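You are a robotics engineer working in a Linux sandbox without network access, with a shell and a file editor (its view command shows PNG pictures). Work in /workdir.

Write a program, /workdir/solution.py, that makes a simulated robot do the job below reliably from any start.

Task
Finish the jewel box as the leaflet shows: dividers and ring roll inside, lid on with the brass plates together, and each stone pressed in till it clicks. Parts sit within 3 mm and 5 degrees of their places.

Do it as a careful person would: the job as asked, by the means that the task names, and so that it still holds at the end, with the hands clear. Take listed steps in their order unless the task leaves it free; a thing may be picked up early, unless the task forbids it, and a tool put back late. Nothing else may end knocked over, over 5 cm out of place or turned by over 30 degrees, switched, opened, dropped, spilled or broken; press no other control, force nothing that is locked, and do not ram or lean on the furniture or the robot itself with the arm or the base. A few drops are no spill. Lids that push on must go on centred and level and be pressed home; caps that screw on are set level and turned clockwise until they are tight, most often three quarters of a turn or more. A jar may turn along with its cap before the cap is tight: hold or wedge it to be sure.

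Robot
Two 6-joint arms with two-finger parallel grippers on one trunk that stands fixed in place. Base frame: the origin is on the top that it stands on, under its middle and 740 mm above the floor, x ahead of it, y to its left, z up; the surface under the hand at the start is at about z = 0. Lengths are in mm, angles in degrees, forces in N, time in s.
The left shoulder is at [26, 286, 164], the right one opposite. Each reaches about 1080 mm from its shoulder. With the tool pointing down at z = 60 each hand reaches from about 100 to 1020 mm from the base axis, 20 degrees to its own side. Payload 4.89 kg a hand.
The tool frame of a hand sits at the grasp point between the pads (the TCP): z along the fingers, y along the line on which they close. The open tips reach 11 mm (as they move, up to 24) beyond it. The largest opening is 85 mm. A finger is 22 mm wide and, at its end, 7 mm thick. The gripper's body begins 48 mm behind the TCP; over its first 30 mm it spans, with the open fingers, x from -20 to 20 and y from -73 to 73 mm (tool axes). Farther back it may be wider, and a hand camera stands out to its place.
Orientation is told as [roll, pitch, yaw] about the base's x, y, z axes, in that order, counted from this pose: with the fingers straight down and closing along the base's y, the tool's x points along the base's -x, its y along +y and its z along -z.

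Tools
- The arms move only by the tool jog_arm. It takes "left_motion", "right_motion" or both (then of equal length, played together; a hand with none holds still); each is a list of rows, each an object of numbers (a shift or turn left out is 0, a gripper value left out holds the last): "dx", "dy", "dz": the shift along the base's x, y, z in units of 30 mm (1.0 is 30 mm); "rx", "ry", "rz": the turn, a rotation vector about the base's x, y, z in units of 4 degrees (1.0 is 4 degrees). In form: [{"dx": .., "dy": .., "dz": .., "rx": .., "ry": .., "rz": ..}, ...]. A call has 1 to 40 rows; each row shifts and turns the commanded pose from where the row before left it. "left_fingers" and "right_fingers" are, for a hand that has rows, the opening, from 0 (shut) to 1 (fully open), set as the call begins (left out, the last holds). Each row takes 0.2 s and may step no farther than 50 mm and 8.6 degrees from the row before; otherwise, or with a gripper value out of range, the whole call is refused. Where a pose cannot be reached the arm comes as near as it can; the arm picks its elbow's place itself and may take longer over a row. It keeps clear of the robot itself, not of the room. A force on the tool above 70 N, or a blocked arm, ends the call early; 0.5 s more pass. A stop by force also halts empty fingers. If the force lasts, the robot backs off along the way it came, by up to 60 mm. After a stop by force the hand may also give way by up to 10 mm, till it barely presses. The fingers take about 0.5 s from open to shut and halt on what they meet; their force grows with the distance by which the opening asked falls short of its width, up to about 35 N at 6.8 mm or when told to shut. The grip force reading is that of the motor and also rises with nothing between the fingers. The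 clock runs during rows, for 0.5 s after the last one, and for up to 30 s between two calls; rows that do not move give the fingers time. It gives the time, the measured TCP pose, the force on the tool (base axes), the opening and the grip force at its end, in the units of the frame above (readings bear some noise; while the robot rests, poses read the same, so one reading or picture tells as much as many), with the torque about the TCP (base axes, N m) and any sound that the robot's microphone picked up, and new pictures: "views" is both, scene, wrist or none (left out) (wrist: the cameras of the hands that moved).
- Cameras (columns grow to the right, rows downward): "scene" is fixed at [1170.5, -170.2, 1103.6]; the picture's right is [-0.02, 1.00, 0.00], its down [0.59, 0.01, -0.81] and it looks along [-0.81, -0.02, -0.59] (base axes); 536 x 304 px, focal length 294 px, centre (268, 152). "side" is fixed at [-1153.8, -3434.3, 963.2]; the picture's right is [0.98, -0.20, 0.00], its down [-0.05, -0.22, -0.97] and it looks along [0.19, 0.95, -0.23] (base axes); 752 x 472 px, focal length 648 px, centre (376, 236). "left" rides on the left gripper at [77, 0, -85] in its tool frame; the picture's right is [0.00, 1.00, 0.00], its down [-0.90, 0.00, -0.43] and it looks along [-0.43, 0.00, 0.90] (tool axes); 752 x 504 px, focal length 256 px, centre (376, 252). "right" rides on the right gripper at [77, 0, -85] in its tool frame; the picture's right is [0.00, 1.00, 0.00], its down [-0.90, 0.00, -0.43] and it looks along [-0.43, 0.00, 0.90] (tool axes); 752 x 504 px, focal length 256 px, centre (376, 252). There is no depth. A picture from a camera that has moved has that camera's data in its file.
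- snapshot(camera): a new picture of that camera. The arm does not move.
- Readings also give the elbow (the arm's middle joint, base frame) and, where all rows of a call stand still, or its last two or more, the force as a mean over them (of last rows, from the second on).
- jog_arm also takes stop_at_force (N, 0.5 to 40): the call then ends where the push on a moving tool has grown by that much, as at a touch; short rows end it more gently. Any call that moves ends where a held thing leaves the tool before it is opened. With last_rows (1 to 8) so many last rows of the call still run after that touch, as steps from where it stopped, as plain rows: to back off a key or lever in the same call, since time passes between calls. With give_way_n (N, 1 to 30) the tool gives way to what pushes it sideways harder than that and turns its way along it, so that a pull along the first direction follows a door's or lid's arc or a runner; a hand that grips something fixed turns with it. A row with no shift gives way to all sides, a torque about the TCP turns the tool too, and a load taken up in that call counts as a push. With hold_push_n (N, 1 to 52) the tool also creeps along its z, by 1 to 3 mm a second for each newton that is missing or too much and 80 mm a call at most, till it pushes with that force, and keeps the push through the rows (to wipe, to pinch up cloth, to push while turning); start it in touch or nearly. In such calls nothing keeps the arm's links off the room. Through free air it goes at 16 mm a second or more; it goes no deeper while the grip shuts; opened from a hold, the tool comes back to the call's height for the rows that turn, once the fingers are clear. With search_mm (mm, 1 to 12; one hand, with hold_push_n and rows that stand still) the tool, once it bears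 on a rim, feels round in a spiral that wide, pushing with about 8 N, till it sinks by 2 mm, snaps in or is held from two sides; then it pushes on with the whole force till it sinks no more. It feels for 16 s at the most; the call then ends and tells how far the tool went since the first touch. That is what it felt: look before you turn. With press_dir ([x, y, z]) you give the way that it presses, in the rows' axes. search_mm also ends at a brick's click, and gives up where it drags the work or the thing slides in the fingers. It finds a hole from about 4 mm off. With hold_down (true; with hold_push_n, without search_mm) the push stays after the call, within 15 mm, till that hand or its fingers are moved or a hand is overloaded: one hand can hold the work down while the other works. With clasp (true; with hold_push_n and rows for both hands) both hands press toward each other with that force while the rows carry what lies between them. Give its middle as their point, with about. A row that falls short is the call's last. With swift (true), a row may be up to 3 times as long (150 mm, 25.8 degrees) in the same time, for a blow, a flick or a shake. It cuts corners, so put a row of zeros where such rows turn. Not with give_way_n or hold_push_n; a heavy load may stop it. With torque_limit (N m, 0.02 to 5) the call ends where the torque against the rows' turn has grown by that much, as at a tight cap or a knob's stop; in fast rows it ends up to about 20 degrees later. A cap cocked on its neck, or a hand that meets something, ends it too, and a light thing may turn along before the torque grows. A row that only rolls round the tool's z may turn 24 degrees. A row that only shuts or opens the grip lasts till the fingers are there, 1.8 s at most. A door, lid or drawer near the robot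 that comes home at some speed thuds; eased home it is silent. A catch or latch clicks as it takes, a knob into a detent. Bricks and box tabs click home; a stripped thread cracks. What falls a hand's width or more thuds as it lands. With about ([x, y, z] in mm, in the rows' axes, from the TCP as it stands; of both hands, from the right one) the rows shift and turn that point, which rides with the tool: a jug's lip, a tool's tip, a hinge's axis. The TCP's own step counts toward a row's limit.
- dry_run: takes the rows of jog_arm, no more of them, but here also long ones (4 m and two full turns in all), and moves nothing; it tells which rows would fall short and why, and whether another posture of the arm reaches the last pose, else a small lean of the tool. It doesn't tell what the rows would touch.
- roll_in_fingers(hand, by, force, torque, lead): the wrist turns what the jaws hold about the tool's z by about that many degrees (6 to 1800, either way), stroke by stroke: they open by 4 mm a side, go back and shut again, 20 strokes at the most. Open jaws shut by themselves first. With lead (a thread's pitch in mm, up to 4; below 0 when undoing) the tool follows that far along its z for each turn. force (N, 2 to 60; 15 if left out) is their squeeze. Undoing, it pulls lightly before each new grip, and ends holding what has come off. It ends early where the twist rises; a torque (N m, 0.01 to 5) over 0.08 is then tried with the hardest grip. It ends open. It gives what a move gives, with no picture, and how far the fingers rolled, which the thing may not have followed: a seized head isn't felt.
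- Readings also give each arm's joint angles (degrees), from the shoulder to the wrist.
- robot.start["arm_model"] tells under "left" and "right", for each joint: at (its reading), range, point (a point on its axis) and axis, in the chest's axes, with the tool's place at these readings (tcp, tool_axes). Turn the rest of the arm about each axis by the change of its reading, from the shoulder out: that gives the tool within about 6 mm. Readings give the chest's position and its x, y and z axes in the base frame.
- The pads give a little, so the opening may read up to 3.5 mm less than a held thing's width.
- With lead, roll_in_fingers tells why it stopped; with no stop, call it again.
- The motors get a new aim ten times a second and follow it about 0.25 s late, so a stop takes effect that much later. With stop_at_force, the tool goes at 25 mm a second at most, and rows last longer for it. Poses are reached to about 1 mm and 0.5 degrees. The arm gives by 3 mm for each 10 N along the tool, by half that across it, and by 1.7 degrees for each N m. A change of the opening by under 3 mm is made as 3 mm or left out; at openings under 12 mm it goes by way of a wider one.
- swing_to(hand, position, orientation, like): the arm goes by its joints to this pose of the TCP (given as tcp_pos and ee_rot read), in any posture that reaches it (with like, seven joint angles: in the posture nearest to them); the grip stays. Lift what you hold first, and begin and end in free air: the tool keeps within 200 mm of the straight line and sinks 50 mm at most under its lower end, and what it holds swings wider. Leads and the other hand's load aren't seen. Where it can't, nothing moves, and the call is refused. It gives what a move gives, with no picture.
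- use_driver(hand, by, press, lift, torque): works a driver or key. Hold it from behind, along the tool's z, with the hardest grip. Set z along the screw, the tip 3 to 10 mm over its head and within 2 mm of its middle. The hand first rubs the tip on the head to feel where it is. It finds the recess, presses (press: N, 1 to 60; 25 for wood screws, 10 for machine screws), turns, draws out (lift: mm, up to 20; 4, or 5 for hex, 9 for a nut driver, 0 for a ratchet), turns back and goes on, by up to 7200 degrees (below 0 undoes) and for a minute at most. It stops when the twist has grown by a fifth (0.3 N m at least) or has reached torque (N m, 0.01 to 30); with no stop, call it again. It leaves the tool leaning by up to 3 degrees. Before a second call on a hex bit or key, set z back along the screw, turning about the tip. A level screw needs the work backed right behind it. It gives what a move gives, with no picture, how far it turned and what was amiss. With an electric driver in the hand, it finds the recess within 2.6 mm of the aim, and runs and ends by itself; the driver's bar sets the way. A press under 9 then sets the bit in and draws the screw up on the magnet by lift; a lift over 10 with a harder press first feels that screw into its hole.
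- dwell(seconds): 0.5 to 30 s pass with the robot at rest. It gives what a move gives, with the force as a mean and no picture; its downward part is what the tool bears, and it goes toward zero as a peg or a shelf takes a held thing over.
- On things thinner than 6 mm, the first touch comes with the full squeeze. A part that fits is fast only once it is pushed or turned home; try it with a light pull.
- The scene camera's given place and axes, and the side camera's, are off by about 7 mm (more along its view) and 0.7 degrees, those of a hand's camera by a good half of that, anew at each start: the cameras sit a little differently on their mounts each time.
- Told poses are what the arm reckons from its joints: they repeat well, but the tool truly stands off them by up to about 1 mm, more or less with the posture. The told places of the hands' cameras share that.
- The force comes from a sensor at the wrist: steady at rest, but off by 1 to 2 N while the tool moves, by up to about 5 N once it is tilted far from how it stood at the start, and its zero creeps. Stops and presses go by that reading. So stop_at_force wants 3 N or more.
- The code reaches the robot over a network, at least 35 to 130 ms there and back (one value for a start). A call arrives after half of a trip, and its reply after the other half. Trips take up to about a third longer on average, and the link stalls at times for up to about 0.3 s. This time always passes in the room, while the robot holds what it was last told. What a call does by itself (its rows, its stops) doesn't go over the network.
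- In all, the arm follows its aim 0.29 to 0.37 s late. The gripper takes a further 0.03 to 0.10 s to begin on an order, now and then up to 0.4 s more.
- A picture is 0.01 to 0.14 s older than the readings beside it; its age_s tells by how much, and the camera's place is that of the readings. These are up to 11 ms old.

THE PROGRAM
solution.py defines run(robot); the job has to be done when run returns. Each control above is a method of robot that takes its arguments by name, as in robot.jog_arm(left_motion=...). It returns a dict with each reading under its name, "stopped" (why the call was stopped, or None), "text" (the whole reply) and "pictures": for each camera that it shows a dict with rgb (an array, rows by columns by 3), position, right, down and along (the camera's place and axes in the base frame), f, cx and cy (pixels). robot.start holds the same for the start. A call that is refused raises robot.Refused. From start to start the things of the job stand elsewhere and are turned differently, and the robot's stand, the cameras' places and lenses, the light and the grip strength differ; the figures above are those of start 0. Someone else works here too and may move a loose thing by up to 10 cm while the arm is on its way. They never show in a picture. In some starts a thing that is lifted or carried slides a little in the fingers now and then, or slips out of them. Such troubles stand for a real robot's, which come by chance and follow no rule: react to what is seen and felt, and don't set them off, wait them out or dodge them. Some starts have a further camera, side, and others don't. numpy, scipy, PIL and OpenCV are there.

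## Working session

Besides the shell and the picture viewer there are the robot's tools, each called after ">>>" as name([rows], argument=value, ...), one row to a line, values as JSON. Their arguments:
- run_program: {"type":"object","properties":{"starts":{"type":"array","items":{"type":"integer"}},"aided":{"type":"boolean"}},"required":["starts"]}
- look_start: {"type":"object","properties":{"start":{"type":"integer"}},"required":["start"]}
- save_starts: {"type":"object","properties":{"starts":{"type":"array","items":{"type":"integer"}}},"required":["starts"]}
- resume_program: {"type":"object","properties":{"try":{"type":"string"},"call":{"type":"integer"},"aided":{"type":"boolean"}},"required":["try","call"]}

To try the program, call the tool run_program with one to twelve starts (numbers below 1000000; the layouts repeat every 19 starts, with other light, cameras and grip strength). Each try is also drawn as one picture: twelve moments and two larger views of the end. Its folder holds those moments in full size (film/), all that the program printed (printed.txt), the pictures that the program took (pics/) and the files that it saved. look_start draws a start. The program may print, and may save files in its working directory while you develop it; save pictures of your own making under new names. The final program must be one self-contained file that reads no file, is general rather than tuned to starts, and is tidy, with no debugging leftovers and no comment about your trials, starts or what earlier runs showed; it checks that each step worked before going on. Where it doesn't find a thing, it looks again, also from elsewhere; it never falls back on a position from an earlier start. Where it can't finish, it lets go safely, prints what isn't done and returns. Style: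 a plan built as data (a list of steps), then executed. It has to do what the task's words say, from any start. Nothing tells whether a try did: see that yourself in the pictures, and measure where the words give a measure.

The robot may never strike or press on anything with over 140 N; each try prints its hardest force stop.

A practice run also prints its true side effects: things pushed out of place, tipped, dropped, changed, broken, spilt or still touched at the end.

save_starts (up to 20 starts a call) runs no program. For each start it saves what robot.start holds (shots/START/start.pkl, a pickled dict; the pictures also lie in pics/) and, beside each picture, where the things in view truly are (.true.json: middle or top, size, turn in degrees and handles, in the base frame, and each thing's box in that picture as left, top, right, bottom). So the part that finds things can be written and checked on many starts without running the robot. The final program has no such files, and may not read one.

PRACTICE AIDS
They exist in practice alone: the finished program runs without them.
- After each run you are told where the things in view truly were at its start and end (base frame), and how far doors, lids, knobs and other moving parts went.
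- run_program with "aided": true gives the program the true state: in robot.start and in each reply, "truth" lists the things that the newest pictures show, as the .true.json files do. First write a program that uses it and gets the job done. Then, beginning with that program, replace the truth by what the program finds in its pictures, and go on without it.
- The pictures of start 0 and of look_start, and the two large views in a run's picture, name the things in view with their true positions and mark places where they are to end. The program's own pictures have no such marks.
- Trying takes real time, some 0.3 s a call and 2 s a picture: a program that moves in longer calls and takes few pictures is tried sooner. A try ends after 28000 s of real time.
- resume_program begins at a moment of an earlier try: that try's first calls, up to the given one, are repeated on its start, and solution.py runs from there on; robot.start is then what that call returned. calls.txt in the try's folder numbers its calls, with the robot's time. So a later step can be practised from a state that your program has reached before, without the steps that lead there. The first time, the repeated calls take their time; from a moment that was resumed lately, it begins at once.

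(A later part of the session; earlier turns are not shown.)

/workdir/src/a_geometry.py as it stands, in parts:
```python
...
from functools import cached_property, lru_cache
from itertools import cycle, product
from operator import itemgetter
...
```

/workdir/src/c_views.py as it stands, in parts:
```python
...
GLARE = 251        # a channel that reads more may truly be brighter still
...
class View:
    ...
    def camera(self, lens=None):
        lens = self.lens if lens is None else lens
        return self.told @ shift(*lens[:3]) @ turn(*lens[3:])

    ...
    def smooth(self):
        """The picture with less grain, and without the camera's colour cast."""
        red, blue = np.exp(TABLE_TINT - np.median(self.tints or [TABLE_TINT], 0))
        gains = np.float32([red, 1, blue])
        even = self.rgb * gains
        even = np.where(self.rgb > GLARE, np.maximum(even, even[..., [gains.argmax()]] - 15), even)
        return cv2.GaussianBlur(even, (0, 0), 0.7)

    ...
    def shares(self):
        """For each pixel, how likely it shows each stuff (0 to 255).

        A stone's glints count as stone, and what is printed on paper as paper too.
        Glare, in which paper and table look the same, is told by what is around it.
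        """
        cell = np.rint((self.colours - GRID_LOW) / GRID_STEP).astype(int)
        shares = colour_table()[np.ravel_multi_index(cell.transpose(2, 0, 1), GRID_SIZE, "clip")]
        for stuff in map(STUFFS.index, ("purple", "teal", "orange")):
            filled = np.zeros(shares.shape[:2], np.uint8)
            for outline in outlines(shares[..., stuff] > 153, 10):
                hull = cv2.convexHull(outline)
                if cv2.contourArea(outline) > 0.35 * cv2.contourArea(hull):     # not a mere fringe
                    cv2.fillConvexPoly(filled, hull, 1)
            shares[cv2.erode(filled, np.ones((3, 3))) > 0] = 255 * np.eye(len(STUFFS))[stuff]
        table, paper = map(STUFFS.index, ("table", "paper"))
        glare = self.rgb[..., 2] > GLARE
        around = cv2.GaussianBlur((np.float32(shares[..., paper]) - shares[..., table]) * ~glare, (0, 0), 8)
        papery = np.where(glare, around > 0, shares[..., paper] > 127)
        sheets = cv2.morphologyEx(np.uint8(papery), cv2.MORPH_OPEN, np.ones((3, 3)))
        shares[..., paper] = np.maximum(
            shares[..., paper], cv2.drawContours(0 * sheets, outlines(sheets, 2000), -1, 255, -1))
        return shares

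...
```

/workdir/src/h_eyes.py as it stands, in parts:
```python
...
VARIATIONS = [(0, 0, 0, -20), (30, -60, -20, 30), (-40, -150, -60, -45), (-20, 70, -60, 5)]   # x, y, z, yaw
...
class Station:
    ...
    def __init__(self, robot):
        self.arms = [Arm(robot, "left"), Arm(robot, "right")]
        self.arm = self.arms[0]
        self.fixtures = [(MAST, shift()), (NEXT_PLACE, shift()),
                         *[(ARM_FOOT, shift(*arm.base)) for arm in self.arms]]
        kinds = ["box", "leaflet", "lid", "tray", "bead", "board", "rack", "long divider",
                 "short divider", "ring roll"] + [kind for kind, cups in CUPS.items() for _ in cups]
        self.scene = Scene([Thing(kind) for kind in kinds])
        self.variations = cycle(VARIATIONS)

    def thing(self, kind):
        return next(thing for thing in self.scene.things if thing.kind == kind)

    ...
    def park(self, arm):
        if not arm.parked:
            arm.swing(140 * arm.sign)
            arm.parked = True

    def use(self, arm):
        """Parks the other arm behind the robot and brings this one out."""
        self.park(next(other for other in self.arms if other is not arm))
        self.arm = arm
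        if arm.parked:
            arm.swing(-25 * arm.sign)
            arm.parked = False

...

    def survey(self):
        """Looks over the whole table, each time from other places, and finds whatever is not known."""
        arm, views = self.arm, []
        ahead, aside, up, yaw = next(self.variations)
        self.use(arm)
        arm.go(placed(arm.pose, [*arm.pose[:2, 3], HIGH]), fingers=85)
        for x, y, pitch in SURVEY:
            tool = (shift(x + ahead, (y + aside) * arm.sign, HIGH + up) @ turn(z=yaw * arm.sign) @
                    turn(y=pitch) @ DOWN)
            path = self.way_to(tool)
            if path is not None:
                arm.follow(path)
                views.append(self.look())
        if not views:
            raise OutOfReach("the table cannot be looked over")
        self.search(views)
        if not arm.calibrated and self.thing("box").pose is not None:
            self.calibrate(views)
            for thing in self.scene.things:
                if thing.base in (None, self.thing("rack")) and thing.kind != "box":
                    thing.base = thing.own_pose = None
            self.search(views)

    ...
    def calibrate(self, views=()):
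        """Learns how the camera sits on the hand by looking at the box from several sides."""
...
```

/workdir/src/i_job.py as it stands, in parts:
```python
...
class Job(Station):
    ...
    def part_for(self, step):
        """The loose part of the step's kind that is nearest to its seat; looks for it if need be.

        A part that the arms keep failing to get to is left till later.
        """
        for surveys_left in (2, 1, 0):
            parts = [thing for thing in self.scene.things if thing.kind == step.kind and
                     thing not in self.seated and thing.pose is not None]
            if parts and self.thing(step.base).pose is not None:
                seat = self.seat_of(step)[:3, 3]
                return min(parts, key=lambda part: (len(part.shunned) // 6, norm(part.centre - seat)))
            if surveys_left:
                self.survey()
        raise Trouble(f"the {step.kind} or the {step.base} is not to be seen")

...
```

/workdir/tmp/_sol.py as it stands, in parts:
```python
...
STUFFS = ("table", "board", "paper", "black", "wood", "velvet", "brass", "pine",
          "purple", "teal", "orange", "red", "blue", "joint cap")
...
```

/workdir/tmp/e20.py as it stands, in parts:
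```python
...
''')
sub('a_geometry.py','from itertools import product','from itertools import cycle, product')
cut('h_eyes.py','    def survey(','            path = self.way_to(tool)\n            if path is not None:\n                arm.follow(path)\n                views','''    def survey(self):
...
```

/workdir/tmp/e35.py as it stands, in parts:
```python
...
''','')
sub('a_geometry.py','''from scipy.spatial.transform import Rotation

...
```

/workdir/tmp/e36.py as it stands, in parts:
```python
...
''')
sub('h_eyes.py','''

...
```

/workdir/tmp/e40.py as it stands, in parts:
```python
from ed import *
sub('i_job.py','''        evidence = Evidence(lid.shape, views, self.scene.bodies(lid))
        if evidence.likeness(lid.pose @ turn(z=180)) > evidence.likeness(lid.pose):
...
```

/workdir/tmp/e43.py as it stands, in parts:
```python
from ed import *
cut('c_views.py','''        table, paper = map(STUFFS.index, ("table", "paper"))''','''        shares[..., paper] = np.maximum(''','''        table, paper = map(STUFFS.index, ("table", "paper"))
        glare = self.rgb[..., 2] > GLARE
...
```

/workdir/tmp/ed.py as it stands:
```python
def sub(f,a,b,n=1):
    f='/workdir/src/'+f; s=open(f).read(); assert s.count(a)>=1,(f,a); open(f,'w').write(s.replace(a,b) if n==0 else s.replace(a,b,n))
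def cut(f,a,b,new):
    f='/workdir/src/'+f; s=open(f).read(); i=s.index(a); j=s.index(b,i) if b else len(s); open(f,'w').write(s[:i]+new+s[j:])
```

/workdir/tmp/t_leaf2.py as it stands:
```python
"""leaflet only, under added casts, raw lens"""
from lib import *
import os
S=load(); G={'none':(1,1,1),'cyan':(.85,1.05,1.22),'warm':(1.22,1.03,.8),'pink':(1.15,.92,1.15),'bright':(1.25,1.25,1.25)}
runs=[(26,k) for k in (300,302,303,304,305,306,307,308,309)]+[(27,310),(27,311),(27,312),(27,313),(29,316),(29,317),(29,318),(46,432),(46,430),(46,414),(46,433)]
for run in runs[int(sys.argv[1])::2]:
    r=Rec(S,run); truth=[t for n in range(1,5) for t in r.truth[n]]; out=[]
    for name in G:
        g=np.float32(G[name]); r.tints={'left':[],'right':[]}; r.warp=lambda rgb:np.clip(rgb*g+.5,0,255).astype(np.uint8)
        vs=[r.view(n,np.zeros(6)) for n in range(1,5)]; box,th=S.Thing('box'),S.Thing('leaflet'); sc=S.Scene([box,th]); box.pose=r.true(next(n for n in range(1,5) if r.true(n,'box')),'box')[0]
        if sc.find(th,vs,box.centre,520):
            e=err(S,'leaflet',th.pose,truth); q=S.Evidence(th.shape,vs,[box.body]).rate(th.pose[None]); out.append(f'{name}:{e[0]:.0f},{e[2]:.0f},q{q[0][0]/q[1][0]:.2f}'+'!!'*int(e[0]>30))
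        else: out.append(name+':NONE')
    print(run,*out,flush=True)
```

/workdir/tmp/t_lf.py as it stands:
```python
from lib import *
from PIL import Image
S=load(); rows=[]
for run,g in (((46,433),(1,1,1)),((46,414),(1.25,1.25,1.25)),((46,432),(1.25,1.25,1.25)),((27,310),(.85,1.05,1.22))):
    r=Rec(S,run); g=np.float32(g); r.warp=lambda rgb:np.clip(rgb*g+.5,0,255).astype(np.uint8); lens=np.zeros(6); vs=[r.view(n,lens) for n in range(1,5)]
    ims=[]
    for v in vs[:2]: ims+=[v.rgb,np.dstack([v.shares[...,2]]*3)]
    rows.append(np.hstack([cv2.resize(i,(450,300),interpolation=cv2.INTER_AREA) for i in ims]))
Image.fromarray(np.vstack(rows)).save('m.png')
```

View /workdir/tmp/m.png

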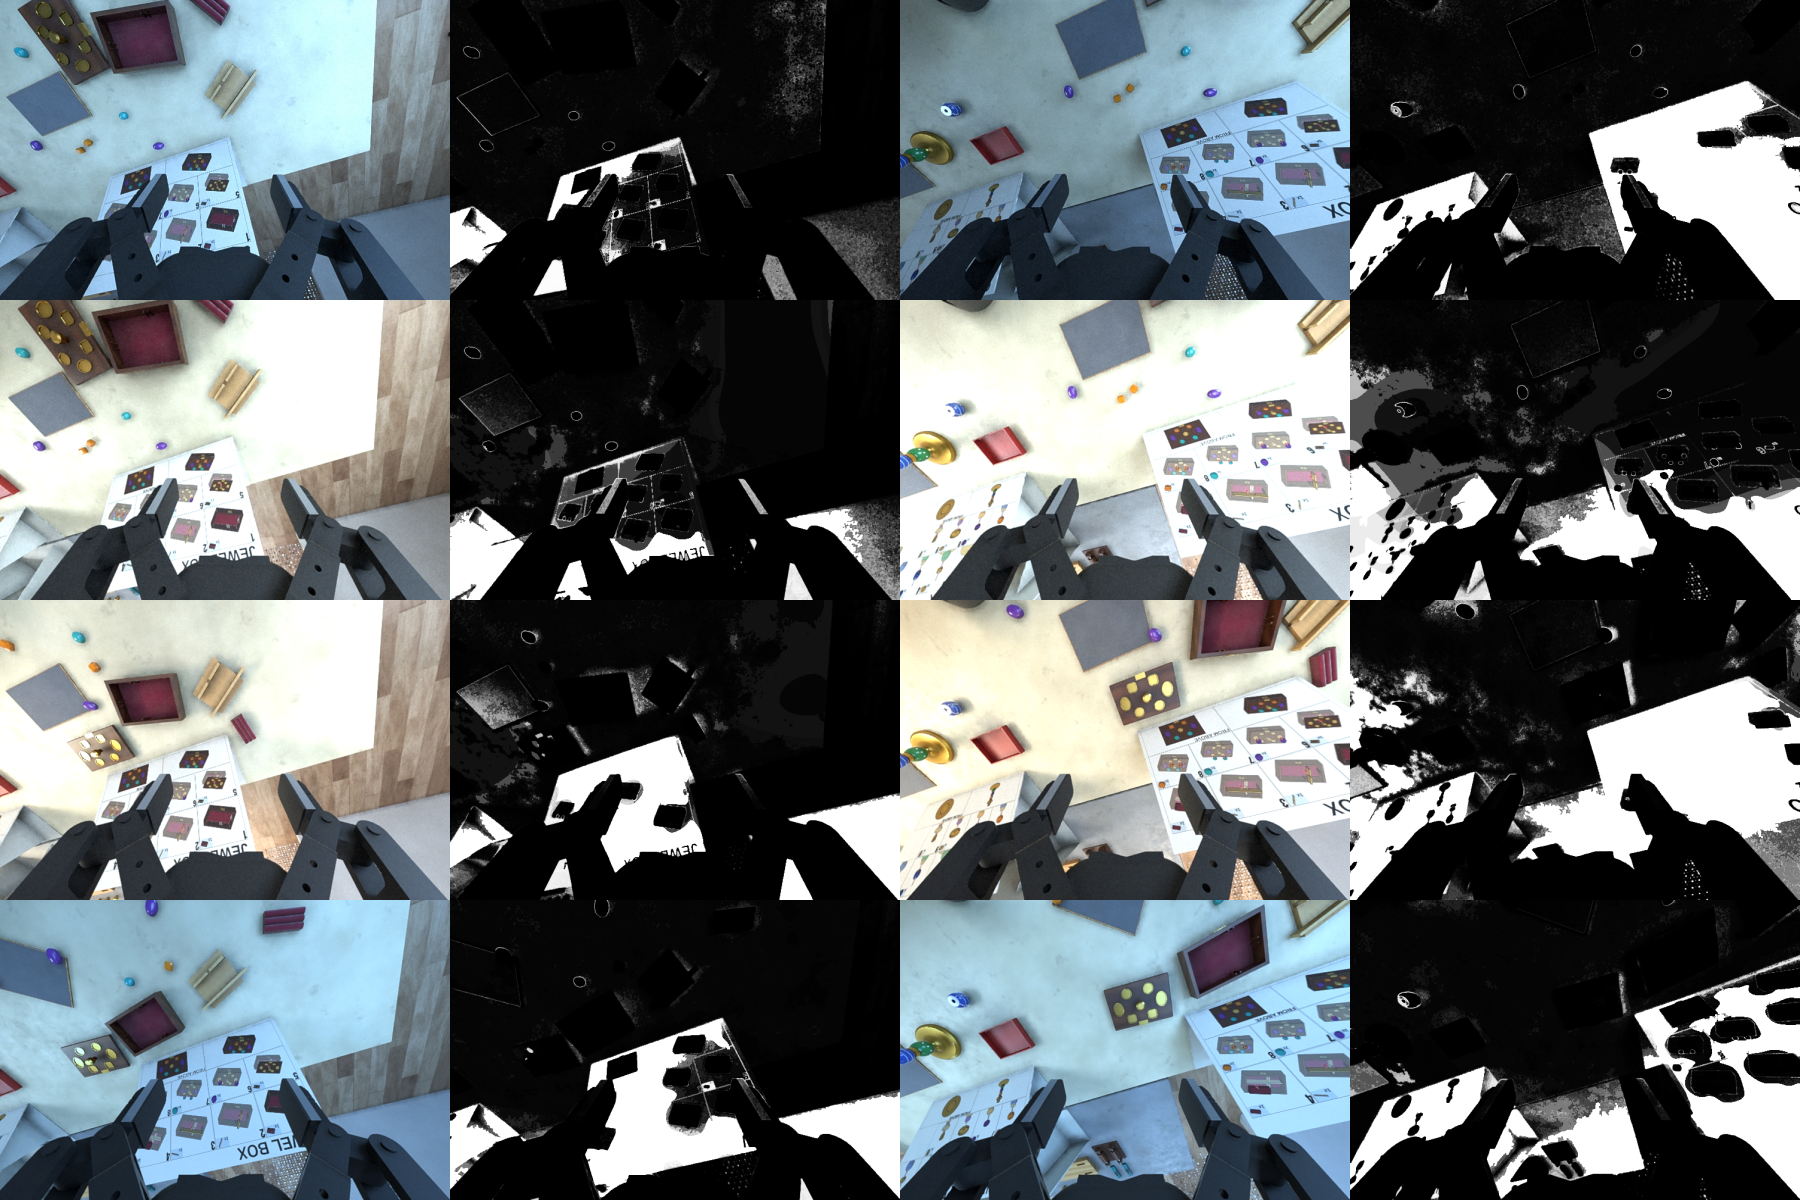

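```bash
cd /workdir/tmp; cat > e44.py <<'EOF'
from ed import *
cut('c_views.py','''        table, paper = map(STUFFS.index, ("table", "paper"))''','''        sheets = cv2.morphologyEx(''','''        paper, glare = STUFFS.index("paper"), self.rgb[..., 2] > GLARE
        lines = cv2.morphologyEx(self.smooth[..., 0], cv2.MORPH_BLACKHAT, np.ones((5, 5))) > 10
        lines &= cv2.dilate(np.uint8(glare), np.ones((5, 5))) > 0
        ruled = cv2.GaussianBlur(np.float32(lines), (0, 0), 18) > 0.012
        papery = (shares[..., paper] > 127) | (ruled & (glare | lines))
''')
sub('c_views.py','''        Glare, in which paper and table look the same, is told by what is around it.
''','''        In glare, where paper looks like the table, it is known by its fine lines.
''')
EOF
python e44.py; OMP_NUM_THREADS=1 python t_lf.py; (OMP_NUM_THREADS=1 timeout 560 python t_leaf2.py 0 > c0.txt 2>&1 & OMP_NUM_THREADS=1 timeout 560 python t_leaf2.py 1 > c1.txt 2>&1; wait); cat c0.txt c1.txt
```

```text
(26, 300) none:4,-0,q0.88 cyan:5,0,q0.88 warm:4,-0,q0.88 pink:4,0,q0.88 bright:5,-0,q0.88
(26, 303) none:9,-0,q0.83 cyan:9,-0,q0.82 warm:9,-0,q0.83 pink:9,-0,q0.83 bright:9,-0,q0.81
(26, 305) none:6,0,q0.86 cyan:6,1,q0.86 warm:6,0,q0.86 pink:6,1,q0.86 bright:7,-0,q0.86
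(26, 307) none:7,-1,q0.86 cyan:7,-1,q0.88 warm:7,-1,q0.86 pink:9,-0,q0.86 bright:8,-1,q0.87
(26, 309) none:5,-2,q0.86 cyan:5,-2,q0.86 warm:10,0,q0.86 pink:6,-2,q0.86 bright:10,0,q0.86
(27, 311) none:4,1,q0.78 cyan:4,1,q0.78 warm:4,1,q0.78 pink:4,1,q0.78 bright:4,1,q0.78
(27, 313) none:4,1,q0.88 cyan:5,1,q0.82 warm:5,1,q0.88 pink:5,1,q0.77 bright:7,-2,q0.82
(29, 317) none:4,-0,q0.93 cyan:5,-1,q0.94 warm:5,-1,q0.94 pink:4,-0,q0.93 bright:5,-1,q0.94
(46, 432) none:4,-0,q0.89 cyan:4,0,q0.89 warm:4,0,q0.92 pink:3,0,q0.92 bright:4,-0,q0.92
(46, 414) none:4,-0,q0.91 cyan:6,-1,q0.88 warm:3,1,q0.92 pink:6,-1,q0.88 bright:6,-1,q0.86
(26, 302) none:8,-1,q0.88 cyan:2,1,q0.85 warm:2,2,q0.86 pink:8,-1,q0.87 bright:2,1,q0.85
(26, 304) none:2,1,q0.82 cyan:2,-0,q0.81 warm:2,1,q0.82 pink:2,1,q0.82 bright:3,-1,q0.81
(26, 306) none:11,1,q0.93 cyan:9,1,q0.92 warm:9,1,q0.93 pink:11,1,q0.93 bright:10,1,q0.92
(26, 308) none:1,3,q0.90 cyan:4,2,q0.83 warm:3,2,q0.90 pink:1,3,q0.90 bright:3,2,q0.83
(27, 310) none:8,1,q0.87 cyan:7,0,q0.86 warm:7,0,q0.87 pink:7,0,q0.86 bright:8,1,q0.79
(27, 312) none:5,1,q0.92 cyan:5,1,q0.91 warm:6,0,q0.92 pink:6,0,q0.92 bright:5,1,q0.92
(29, 316) none:5,1,q0.89 cyan:4,1,q0.89 warm:5,1,q0.89 pink:5,1,q0.89 bright:4,1,q0.90
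(29, 318) none:3,-1,q0.92 cyan:3,-1,q0.92 warm:3,-1,q0.92 pink:3,-1,q0.92 bright:3,-1,q0.92
(46, 430) none:1,2,q0.83 cyan:1,2,q0.82 warm:2,-0,q0.84 pink:2,-0,q0.84 bright:1,1,q0.84
(46, 433) none:6,-1,q0.70 cyan:65,-4,q0.60!! warm:114,54,q0.54!! pink:8,2,q0.68 bright:112,8,q0.59!!
```

View /workdir/tmp/m.png

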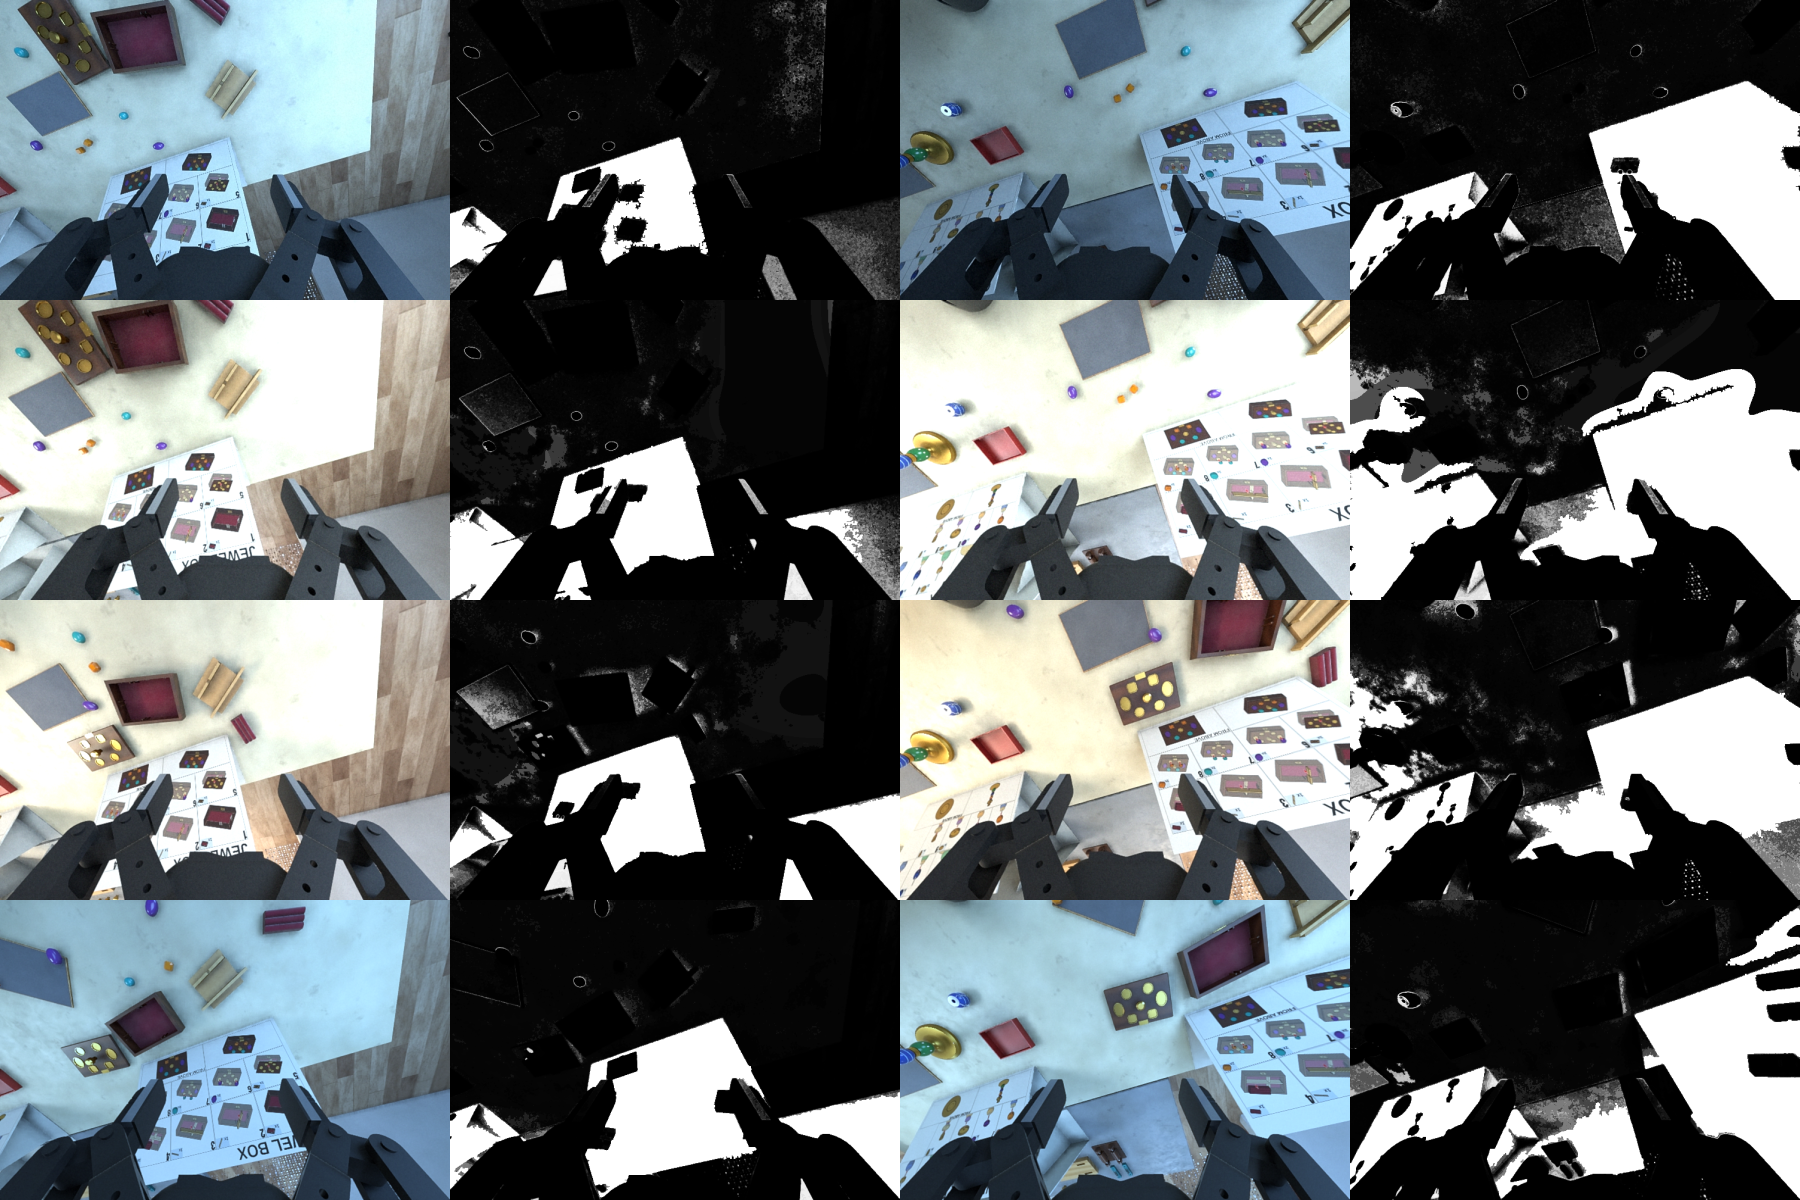

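```bash
cd /workdir/tmp; cat > e45.py <<'EOF'
from ed import *
sub('a_geometry.py','from itertools import cycle, product','from itertools import product')
sub('h_eyes.py','''        self.variations = cycle(VARIATIONS)

''','''        self.surveys = 0

    @property
    def other_arm(self):
        return self.arms[self.arm is self.arms[0]]

    @property
    def oriented(self):
        """Whether the table has been looked over with a calibrated camera."""
        return any(arm.calibrated for arm in self.arms)

''')
sub('h_eyes.py','''        self.park(next(other for other in self.arms if other is not arm))
        self.arm = arm
''','''        self.park(self.other_arm if arm is self.arm else self.arm)
        self.arm = arm
''')
sub('h_eyes.py','''    def survey(self):
        """Looks over the whole table, each time from other places, and finds whatever is not known."""
        arm, views = self.arm, []
        ahead, aside, up, yaw = next(self.variations)
''','''    def survey(self, arm):
        """Looks over the whole table, each time from other places, and finds whatever is not known."""
        ahead, aside, up, yaw = VARIATIONS[self.surveys % len(VARIATIONS)]
        self.surveys, views = self.surveys + 1, []
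''')
sub('h_eyes.py','''        if not arm.calibrated and self.thing("box").pose is not None:
            self.calibrate(views)
''','''        safe = self.thing("leaflet").pose is not None or self.surveys > 2     # to go in close
        if safe and not self.oriented and self.thing("box").pose is not None:
            self.calibrate(views)
''')
sub('h_eyes.py','''                if thing.base in (None, self.thing("rack")) and thing.kind != "box":''','''                if thing.kind != "box":''')
sub('i_job.py','''        for surveys_left in (2, 1, 0):''','''        for surveyor in (self.arm, self.other_arm, None):''')
sub('i_job.py','''            if parts and self.thing(step.base).pose is not None:''','''            if parts and self.oriented and self.thing(step.base).pose is not None:''')
sub('i_job.py','''            if surveys_left:
                self.survey()
''','''            if surveyor:
                self.survey(surveyor)
''')
EOF
python e45.py; cd ..; awk 'length>110' src/[a-y]_*.py; sed -n '/^class View/,/def vote/p' src/c_views.py; ./build.sh
```

```text
class View:
    """A picture of a hand camera.

    `lens` corrects the camera's told place by a shift and a turn; `tints` tell its colour cast.
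    Both are shared by all views of that camera, and get better with them.
    """

    def __init__(self, picture, lens, opening, tints):
        self.rgb, self.lens, self.focus = picture["rgb"], lens, float(picture["f"])
        self.size = np.array(self.rgb.shape[1::-1])
        self.middle = np.array([picture["cx"], picture["cy"]]) - 0.5
        self.told = shift(*picture["position"])
        axes = np.array([picture["right"], picture["down"], picture["along"]]).T
        self.told[:3, :3] = Rotation.from_matrix(axes).as_matrix()
        self.tool = self.told @ inv(MOUNT)
        self.hand = (hand_shape(round(opening)), self.tool)
        self.layers, self.tints = {}, tints
        cells, on_top = self.cells(self.rgb)
        if on_top.any():
            tints.append(np.median(brighter(cells[on_top]), 0)[1:])

    def camera(self, lens=None):
        lens = self.lens if lens is None else lens
        return self.told @ shift(*lens[:3]) @ turn(*lens[3:])

    @property
    def eye(self):
        return apply(self.told, self.lens[:3])

    def project(self, points, lens=None):
        pose = self.camera(lens)
        local = (points - pose[:3, 3]) @ pose[:3, :3]
        return local[..., :2] / np.maximum(local[..., 2:], 1e-3) * self.focus + self.middle

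    def rays(self, pixels):
        local = np.c_[(pixels - self.middle) / self.focus, np.ones(len(pixels))]
        return unit(local) @ self.camera()[:3, :3].T

    def lattice(self, step):
        """The pixels of every step-th row and column."""
        columns, rows = (np.arange(0, size, step) for size in self.size)
        return np.dstack(np.meshgrid(columns, rows))

    def on_level(self, pixels, height):
        """Where these pixels' rays meet a level plane."""
        rays = self.rays(pixels)
        return self.eye + rays * (height - self.eye[2]) / np.minimum(rays[:, 2:], -1e-3)

    def inside(self, pixels, margin=0):
        return ((pixels >= margin) & (pixels <= self.size - 1 - margin)).all(-1)

    def cells(self, image):
        """The tones of an image's cells of 8 pixels, and which of them look toward the worktop."""
        lattice = self.lattice(8)
        ground = self.on_level(lattice.reshape(-1, 2) + 3.5, 0).reshape(*lattice.shape[:2], 3)
        small = cv2.resize(image, lattice.shape[1::-1], interpolation=cv2.INTER_AREA)
        return tones(small), on_worktop(ground)

    @cached_property
    def smooth(self):
        """The picture with less grain, and without the camera's colour cast."""
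        red, blue = np.exp(TABLE_TINT - np.median(self.tints or [TABLE_TINT], 0))
        gains = np.float32([red, 1, blue])
        even = self.rgb * gains
        even = np.where(self.rgb > GLARE, np.maximum(even, even[..., [gains.argmax()]] - 15), even)
        return cv2.GaussianBlur(even, (0, 0), 0.7)

    def white(self):
        """The table's own colour across the picture, carried on under what covers it."""
        cells, on_top = self.cells(self.smooth)
        neutral = on_top & (norm(cells[..., 1:] - TABLE_TINT, axis=2) < 0.13)
        if neutral.sum() < 50:
            return np.float32([5.1, *TABLE_TINT])
        bright = brighter(cells[neutral])
        warm = bright[bright[:, 2] < np.percentile(bright[:, 2], 20) + 0.05]
        white = np.broadcast_to(np.median(warm, 0), cells.shape)
        for blur in (9, 6, 5):
            off = cells - white
            weight = np.float32(on_top & (off[..., 0] > -0.35) & (norm(off[..., 1:], axis=2) < 0.06))
            white = ((cv2.GaussianBlur(cells * weight[..., None], (0, 0), blur) + 0.02 * white) /
                     (cv2.GaussianBlur(weight, (0, 0), blur)[..., None] + 0.02))
        return cv2.resize(white, tuple(self.size))

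    @cached_property
    def colours(self):
        """Brightness, redness and blueness relative to the table."""
        return tones(self.smooth) - self.white()

    @cached_property
    def shares(self):
        """For each pixel, how likely it shows each stuff (0 to 255).

        A stone's glints count as stone, and what is printed on paper as paper too.
        In glare, where paper looks like the table, it is known by its fine lines.
        """
        cell = np.rint((self.colours - GRID_LOW) / GRID_STEP).astype(int)
        shares = colour_table()[np.ravel_multi_index(cell.transpose(2, 0, 1), GRID_SIZE, "clip")]
        for stuff in map(STUFFS.index, ("purple", "teal", "orange")):
            filled = np.zeros(shares.shape[:2], np.uint8)
            for outline in outlines(shares[..., stuff] > 153, 10):
                hull = cv2.convexHull(outline)
                if cv2.contourArea(outline) > 0.35 * cv2.contourArea(hull):     # not a mere fringe
                    cv2.fillConvexPoly(filled, hull, 1)
            shares[cv2.erode(filled, np.ones((3, 3))) > 0] = 255 * np.eye(len(STUFFS))[stuff]
        paper, glare = STUFFS.index("paper"), self.rgb[..., 2] > GLARE
        lines = cv2.morphologyEx(self.smooth[..., 0], cv2.MORPH_BLACKHAT, np.ones((5, 5))) > 10
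        lines &= cv2.dilate(np.uint8(glare), np.ones((5, 5))) > 0
        ruled = cv2.GaussianBlur(np.float32(lines), (0, 0), 18) > 0.012
        papery = (shares[..., paper] > 127) | (ruled & (glare | lines))
        sheets = cv2.morphologyEx(np.uint8(papery), cv2.MORPH_OPEN, np.ones((3, 3)))
        shares[..., paper] = np.maximum(
            shares[..., paper], cv2.drawContours(0 * sheets, outlines(sheets, 2000), -1, 255, -1))
        return shares

    def vote(self, stuffs):
2260 ../solution.py
```

>>> run_program(starts=[433,435,436,437,438,439], aided=true)

```text
start 433: the program ran to its end; ended at 557 s after 358 calls; force stops 0; side effects: none; picture: runs/048_start433/film.png
truly, at the start (base frame, mm): jewel box middle [237.0, 135.0, 21.0], turned -103.0 degrees; short divider middle [375.0, 270.0, 17.0], turned -55.0 degrees; long divider middle [418.0, 300.0, 17.0], turned -55.0 degrees; ring roll middle [222.0, 299.0, 12.0], turned -143.0 degrees; jewel box lid middle [174.0, -28.0, 23.0], turned -178.0 degrees; oval stone middle [475.0, 28.0, 8.0], turned 164.0 degrees; oval stone middle [350.0, -318.0, 8.0], turned 76.0 degrees; round stone middle [362.0, -15.0, 8.0], turned -70.0 degrees; square stone middle [408.0, -204.0, 7.0], turned 86.0 degrees; square stone middle [395.0, -165.0, 7.0], turned -148.0 degrees; leaflet middle [617.0, 30.0, 133.0], turned -90.0 degrees; divider rack middle [396.0, 285.0, 6.0], turned -55.0 degrees; scrap tray middle [415.0, -590.0, 11.0], turned -90.0 degrees; stone board middle [273.0, -190.0, 3.0], turned -90.0 degrees
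truly, at the end (base frame, mm): jewel box middle [237.0, 136.0, 21.0], turned -102.0 degrees; short divider middle [241.0, 157.0, 21.0], turned -12.0 degrees; long divider middle [237.0, 136.0, 21.0], turned -102.0 degrees; ring roll middle [256.0, 105.0, 20.0], turned -101.0 degrees; jewel box lid middle [238.0, 136.0, 58.0], turned -102.0 degrees; oval stone middle [226.0, 82.0, 60.0], turned 78.0 degrees; oval stone middle [249.0, 189.0, 60.0], turned 76.0 degrees; round stone middle [263.0, 102.0, 60.0], turned -46.0 degrees; round stone middle [275.0, 155.0, 60.0], turned 163.0 degrees; square stone middle [212.0, 169.0, 59.0], turned 168.0 degrees; square stone middle [201.0, 116.0, 59.0], turned -102.0 degrees; candle cup middle [355.0, -790.0, 189.0], turned -90.0 degrees; drip pan middle [355.0, -790.0, 170.0], turned -90.0 degrees; purple cone bead middle [355.0, -790.0, 153.0], turned -90.0 degrees; scrap tray middle [415.0, -590.0, 11.0], turned -90.0 degrees; leaflet middle [617.0, -790.0, 133.0], turned -90.0 degrees
ring roll: the ring roll has moved
The box is finished.

start 435: the program ran to its end; ended at 498 s after 335 calls; force stops 0; side effects: none; picture: runs/048_start435/film.png
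truly, at the start (base frame, mm): jewel box middle [252.0, 30.0, 21.0], turned 133.0 degrees; short divider middle [392.0, 276.0, 17.0], turned -125.0 degrees; long divider middle [434.0, 246.0, 17.0], turned -125.0 degrees; ring roll middle [200.0, 311.0, 12.0], turned -20.0 degrees; jewel box lid middle [470.0, -305.0, 23.0], turned 120.0 degrees; oval stone middle [388.0, -164.0, 8.0], turned -110.0 degrees; oval stone middle [281.0, -350.0, 8.0], turned 133.0 degrees; round stone middle [439.0, 48.0, 8.0], turned 77.0 degrees; round stone middle [336.0, -305.0, 8.0], turned 125.0 degrees; square stone middle [384.0, 71.0, 7.0], turned -179.0 degrees; square stone middle [416.0, -1.0, 7.0], turned 28.0 degrees; leaflet middle [610.0, 54.0, 133.0], turned -89.0 degrees; scrap tray middle [415.0, -590.0, 11.0], turned -90.0 degrees; divider rack middle [413.0, 261.0, 6.0], turned -125.0 degrees
truly, at the end (base frame, mm): jewel box middle [252.0, 31.0, 21.0], turned 133.0 degrees; short divider middle [267.0, 14.0, 21.0], turned -137.0 degrees; long divider middle [252.0, 30.0, 21.0], turned 133.0 degrees; ring roll middle [216.0, 32.0, 20.0], turned -48.0 degrees; jewel box lid middle [253.0, 31.0, 58.0], turned 133.0 degrees; oval stone middle [215.0, 71.0, 60.0], turned -48.0 degrees; oval stone middle [290.0, -9.0, 60.0], turned 135.0 degrees; round stone middle [211.0, 29.0, 60.0], turned 93.0 degrees; round stone middle [248.0, -11.0, 60.0], turned 178.0 degrees; square stone middle [258.0, 72.0, 59.0], turned -137.0 degrees; square stone middle [295.0, 33.0, 59.0], turned 43.0 degrees
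The box is finished.

start 436: the program ran to its end; ended at 520 s after 341 calls; force stops 0; side effects: none; picture: runs/048_start436/film.png
truly, at the start (base frame, mm): jewel box middle [334.0, -52.0, 21.0], turned 89.0 degrees; short divider middle [365.0, 139.0, 17.0], turned -74.0 degrees; long divider middle [415.0, 153.0, 17.0], turned -74.0 degrees; ring roll middle [106.0, -88.0, 12.0], turned 65.0 degrees; jewel box lid middle [423.0, -348.0, 23.0], turned -82.0 degrees; oval stone middle [286.0, 115.0, 8.0], turned 173.0 degrees; oval stone middle [297.0, -461.0, 8.0], turned 30.0 degrees; round stone middle [222.0, -33.0, 8.0], turned 27.0 degrees; round stone middle [377.0, -180.0, 8.0], turned -114.0 degrees; square stone middle [174.0, -317.0, 13.0], turned 108.0 degrees; square stone middle [234.0, -119.0, 7.0], turned 148.0 degrees; leaflet middle [610.0, -79.0, 133.0], turned -89.0 degrees; scrap tray middle [415.0, -690.0, 11.0], turned -90.0 degrees; divider rack middle [390.0, 146.0, 6.0], turned -74.0 degrees; candle cup middle [355.0, -890.0, 189.0], turned -90.0 degrees; drip pan middle [355.0, -890.0, 170.0], turned -90.0 degrees
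truly, at the end (base frame, mm): jewel box middle [334.0, -50.0, 21.0], turned 93.0 degrees; short divider middle [336.0, -72.0, 21.0], turned 3.0 degrees; long divider middle [334.0, -50.0, 21.0], turned 93.0 degrees; jewel box lid middle [334.0, -50.0, 58.0], turned 93.0 degrees; oval stone middle [332.0, 5.0, 60.0], turned 93.0 degrees; oval stone middle [337.0, -105.0, 60.0], turned 91.0 degrees; round stone middle [301.0, -24.0, 60.0], turned 17.0 degrees; round stone middle [304.0, -78.0, 60.0], turned -101.0 degrees; square stone middle [368.0, -75.0, 59.0], turned -177.0 degrees; square stone middle [365.0, -21.0, 59.0], turned -177.0 degrees
The box is finished.

start 437: the program ran to its end; ended at 669 s after 446 calls; force stops 0; side effects: none; picture: runs/048_start437/film.png
truly, at the start (base frame, mm): jewel box middle [365.0, 87.0, 21.0], turned -160.0 degrees; short divider middle [394.0, 314.0, 17.0], turned -106.0 degrees; long divider middle [444.0, 300.0, 17.0], turned -106.0 degrees; ring roll middle [194.0, 144.0, 12.0], turned 101.0 degrees; jewel box lid middle [435.0, -199.0, 23.0], turned -92.0 degrees; oval stone middle [413.0, -333.0, 8.0], turned -126.0 degrees; round stone middle [339.0, -211.0, 11.0], turned 97.0 degrees; round stone middle [359.0, -338.0, 8.0], turned 150.0 degrees; square stone middle [331.0, -34.0, 7.0], turned 4.0 degrees; leaflet middle [611.0, 0.0, 133.0], turned -88.0 degrees; divider rack middle [419.0, 307.0, 6.0], turned -106.0 degrees; scrap tray middle [415.0, -590.0, 11.0], turned -90.0 degrees; stone board middle [273.0, -190.0, 3.0], turned -90.0 degrees
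truly, at the end (base frame, mm): jewel box middle [367.0, 88.0, 21.0], turned -160.0 degrees; jewel box lid middle [367.0, 87.0, 58.0], turned -160.0 degrees; oval stone middle [316.0, 68.0, 60.0], turned -159.0 degrees; oval stone middle [419.0, 107.0, 60.0], turned -161.0 degrees; round stone middle [353.0, 48.0, 60.0], turned 133.0 degrees; square stone middle [331.0, 108.0, 59.0], turned 21.0 degrees; candle cup middle [355.0, -790.0, 189.0], turned -90.0 degrees; drip pan middle [355.0, -790.0, 170.0], turned -90.0 degrees; purple cone bead middle [355.0, -790.0, 153.0], turned -90.0 degrees; scrap tray middle [415.0, -590.0, 11.0], turned -90.0 degrees; leaflet middle [617.0, -790.0, 133.0], turned -90.0 degrees; cracked bead middle [285.0, -630.0, 15.0], turned -90.0 degrees; candlestick foot middle [355.0, -790.0, 88.0], turned -90.0 degrees
The box is finished.

start 438: the program ran to its end; ended at 615 s after 386 calls; force stops 0; side effects: none; picture: runs/048_start438/film.png
truly, at the start (base frame, mm): jewel box middle [293.0, 8.0, 21.0], turned 170.0 degrees; short divider middle [304.0, 227.0, 17.0], turned -121.0 degrees; long divider middle [349.0, 201.0, 17.0], turned -121.0 degrees; ring roll middle [256.0, -126.0, 12.0], turned -64.0 degrees; jewel box lid middle [407.0, -260.0, 23.0], turned -92.0 degrees; oval stone middle [390.0, -426.0, 8.0], turned 83.0 degrees; oval stone middle [149.0, -177.0, 8.0], turned -174.0 degrees; round stone middle [159.0, -262.0, 8.0], turned 56.0 degrees; round stone middle [198.0, 110.0, 8.0], turned 116.0 degrees; square stone middle [245.0, -450.0, 7.0], turned -19.0 degrees; square stone middle [212.0, -168.0, 7.0], turned -1.0 degrees; leaflet middle [606.0, -76.0, 133.0], turned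 -88.0 degrees; divider rack middle [327.0, 214.0, 6.0], turned -121.0 degrees; stone board middle [270.0, -282.0, 3.0], turned -89.0 degrees
truly, at the end (base frame, mm): jewel box middle [292.0, 10.0, 21.0], turned 170.0 degrees; short divider middle [313.0, 6.0, 21.0], turned -100.0 degrees; long divider middle [292.0, 9.0, 21.0], turned 170.0 degrees; ring roll middle [262.0, -10.0, 20.0], turned -10.0 degrees; jewel box lid middle [292.0, 10.0, 58.0], turned 170.0 degrees; oval stone middle [347.0, 1.0, 60.0], turned 171.0 degrees; oval stone middle [238.0, 19.0, 60.0], turned 169.0 degrees; round stone middle [314.0, -26.0, 60.0], turned 81.0 degrees; round stone middle [260.0, -17.0, 60.0], turned 107.0 degrees; square stone middle [324.0, 37.0, 59.0], turned 81.0 degrees; square stone middle [271.0, 46.0, 59.0], turned -10.0 degrees; scrap tray middle [415.0, -690.0, 11.0], turned -90.0 degrees; candle cup middle [355.0, -890.0, 189.0], turned -90.0 degrees; drip pan middle [355.0, -890.0, 170.0], turned -90.0 degrees; purple cone bead middle [355.0, -890.0, 153.0], turned -90.0 degrees; cracked bead middle [285.0, -730.0, 15.0], turned -90.0 degrees
The box is finished.

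start 439: the program ran to its end; ended at 522 s after 310 calls; force stops 0; side effects: none; picture: runs/048_start439/film.png
truly, at the start (base frame, mm): jewel box middle [241.0, 176.0, 21.0], turned -49.0 degrees; short divider middle [416.0, 146.0, 17.0], turned -77.0 degrees; long divider middle [466.0, 158.0, 17.0], turned -77.0 degrees; ring roll middle [270.0, -42.0, 12.0], turned 106.0 degrees; jewel box lid middle [418.0, -220.0, 23.0], turned -86.0 degrees; oval stone middle [437.0, 16.0, 8.0], turned 32.0 degrees; oval stone middle [336.0, -411.0, 8.0], turned -53.0 degrees; round stone middle [449.0, -73.0, 8.0], turned -5.0 degrees; round stone middle [351.0, -13.0, 8.0], turned -171.0 degrees; square stone middle [266.0, -291.0, 13.0], turned -72.0 degrees; square stone middle [310.0, -351.0, 7.0], turned -156.0 degrees; leaflet middle [613.0, -40.0, 133.0], turned -89.0 degrees; divider rack middle [441.0, 152.0, 6.0], turned -77.0 degrees; stone board middle [218.0, -220.0, 3.0], turned -93.0 degrees; scrap tray middle [415.0, -640.0, 11.0], turned -90.0 degrees
truly, at the end (base frame, mm): jewel box middle [239.0, 173.0, 21.0], turned -50.0 degrees; short divider middle [225.0, 190.0, 21.0], turned 40.0 degrees; long divider middle [239.0, 173.0, 21.0], turned -50.0 degrees; ring roll middle [273.0, 168.0, 20.0], turned 130.0 degrees; jewel box lid middle [238.0, 173.0, 58.0], turned -50.0 degrees; oval stone middle [274.0, 131.0, 60.0], turned 130.0 degrees; oval stone middle [203.0, 215.0, 60.0], turned -48.0 degrees; round stone middle [245.0, 214.0, 60.0], turned 36.0 degrees; round stone middle [280.0, 173.0, 60.0], turned -158.0 degrees; square stone middle [231.0, 132.0, 59.0], turned -50.0 degrees; square stone middle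 [197.0, 173.0, 59.0], turned -50.0 degrees; candle cup middle [355.0, -840.0, 189.0], turned -90.0 degrees; drip pan middle [355.0, -840.0, 170.0], turned -90.0 degrees; scrap tray middle [415.0, -640.0, 11.0], turned -90.0 degrees; purple cone bead middle [355.0, -840.0, 153.0], turned -90.0 degrees; leaflet middle [617.0, -840.0, 133.0], turned -90.0 degrees
The box is finished.
```

```bash
cd /workdir; ls runs | tail -20; OMP_NUM_THREADS=1 python tmp/chk.py 048; wc -l src/*.py; cat build.sh
```

```text
044_start410
045_start412
045_start413
045_start414
045_start415
045_start416
045_start417
046_start414
046_start430
046_start431
046_start432
046_start433
046_start434
048_start433
048_start435
048_start436
048_start437
048_start438
048_start439
x026_start301
start433 short:0.8,0 long:0.0,0 ring:0.1,1 lid:1.4,0 oval:0.5,0/1.0,2 round:1.0,0/1.3,0 square:0.9,0
start435 short:0.9,0 long:1.0,0 ring:1.4,1 lid:0.0,0 oval:0.6,1/0.5,2 round:0.8,0/1.1,0 square:0.4,0
start436 short:0.8,0 long:0.0,0 ring:0.9,1 lid:1.0,0 oval:1.1,0/0.9,2 round:0.8,0/0.8,0 square:0.6,0
start437 short:0.6,0 long:1.0,1 ring:0.6,0 lid:1.4,0 oval:2.1,2/1.5,1 round:1.6,0/1.7,0 square:1.6,1
start438 short:0.7,0 long:1.0,0 ring:0.4,0 lid:1.0,0 oval:1.0,1/0.5,1 round:1.0,0/1.2,0 square:0.2,0
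start439 short:0.2,0 long:0.0,0 ring:2.3,0 lid:1.0,0 oval:0.4,0/0.7,2 round:1.2,0/0.9,0 square:1.1,0
   226 src/a_geometry.py
   109 src/b_things.py
   214 src/c_views.py
   221 src/d_fit.py
   271 src/e_scene.py
   254 src/f_arm.py
   185 src/g_grips.py
   297 src/h_eyes.py
   373 src/i_job.py
   110 src/z_debug.py
  2260 total
#!/bin/sh
# build.sh [final]
cd /workdir/src
if [ "$1" = final ]; then cat [a-y]_*.py > ../solution.py; else cat [a-z]_*.py > ../solution.py; fi
python -m py_compile ../solution.py && wc -l ../solution.py; rm -rf ../__pycache__
```

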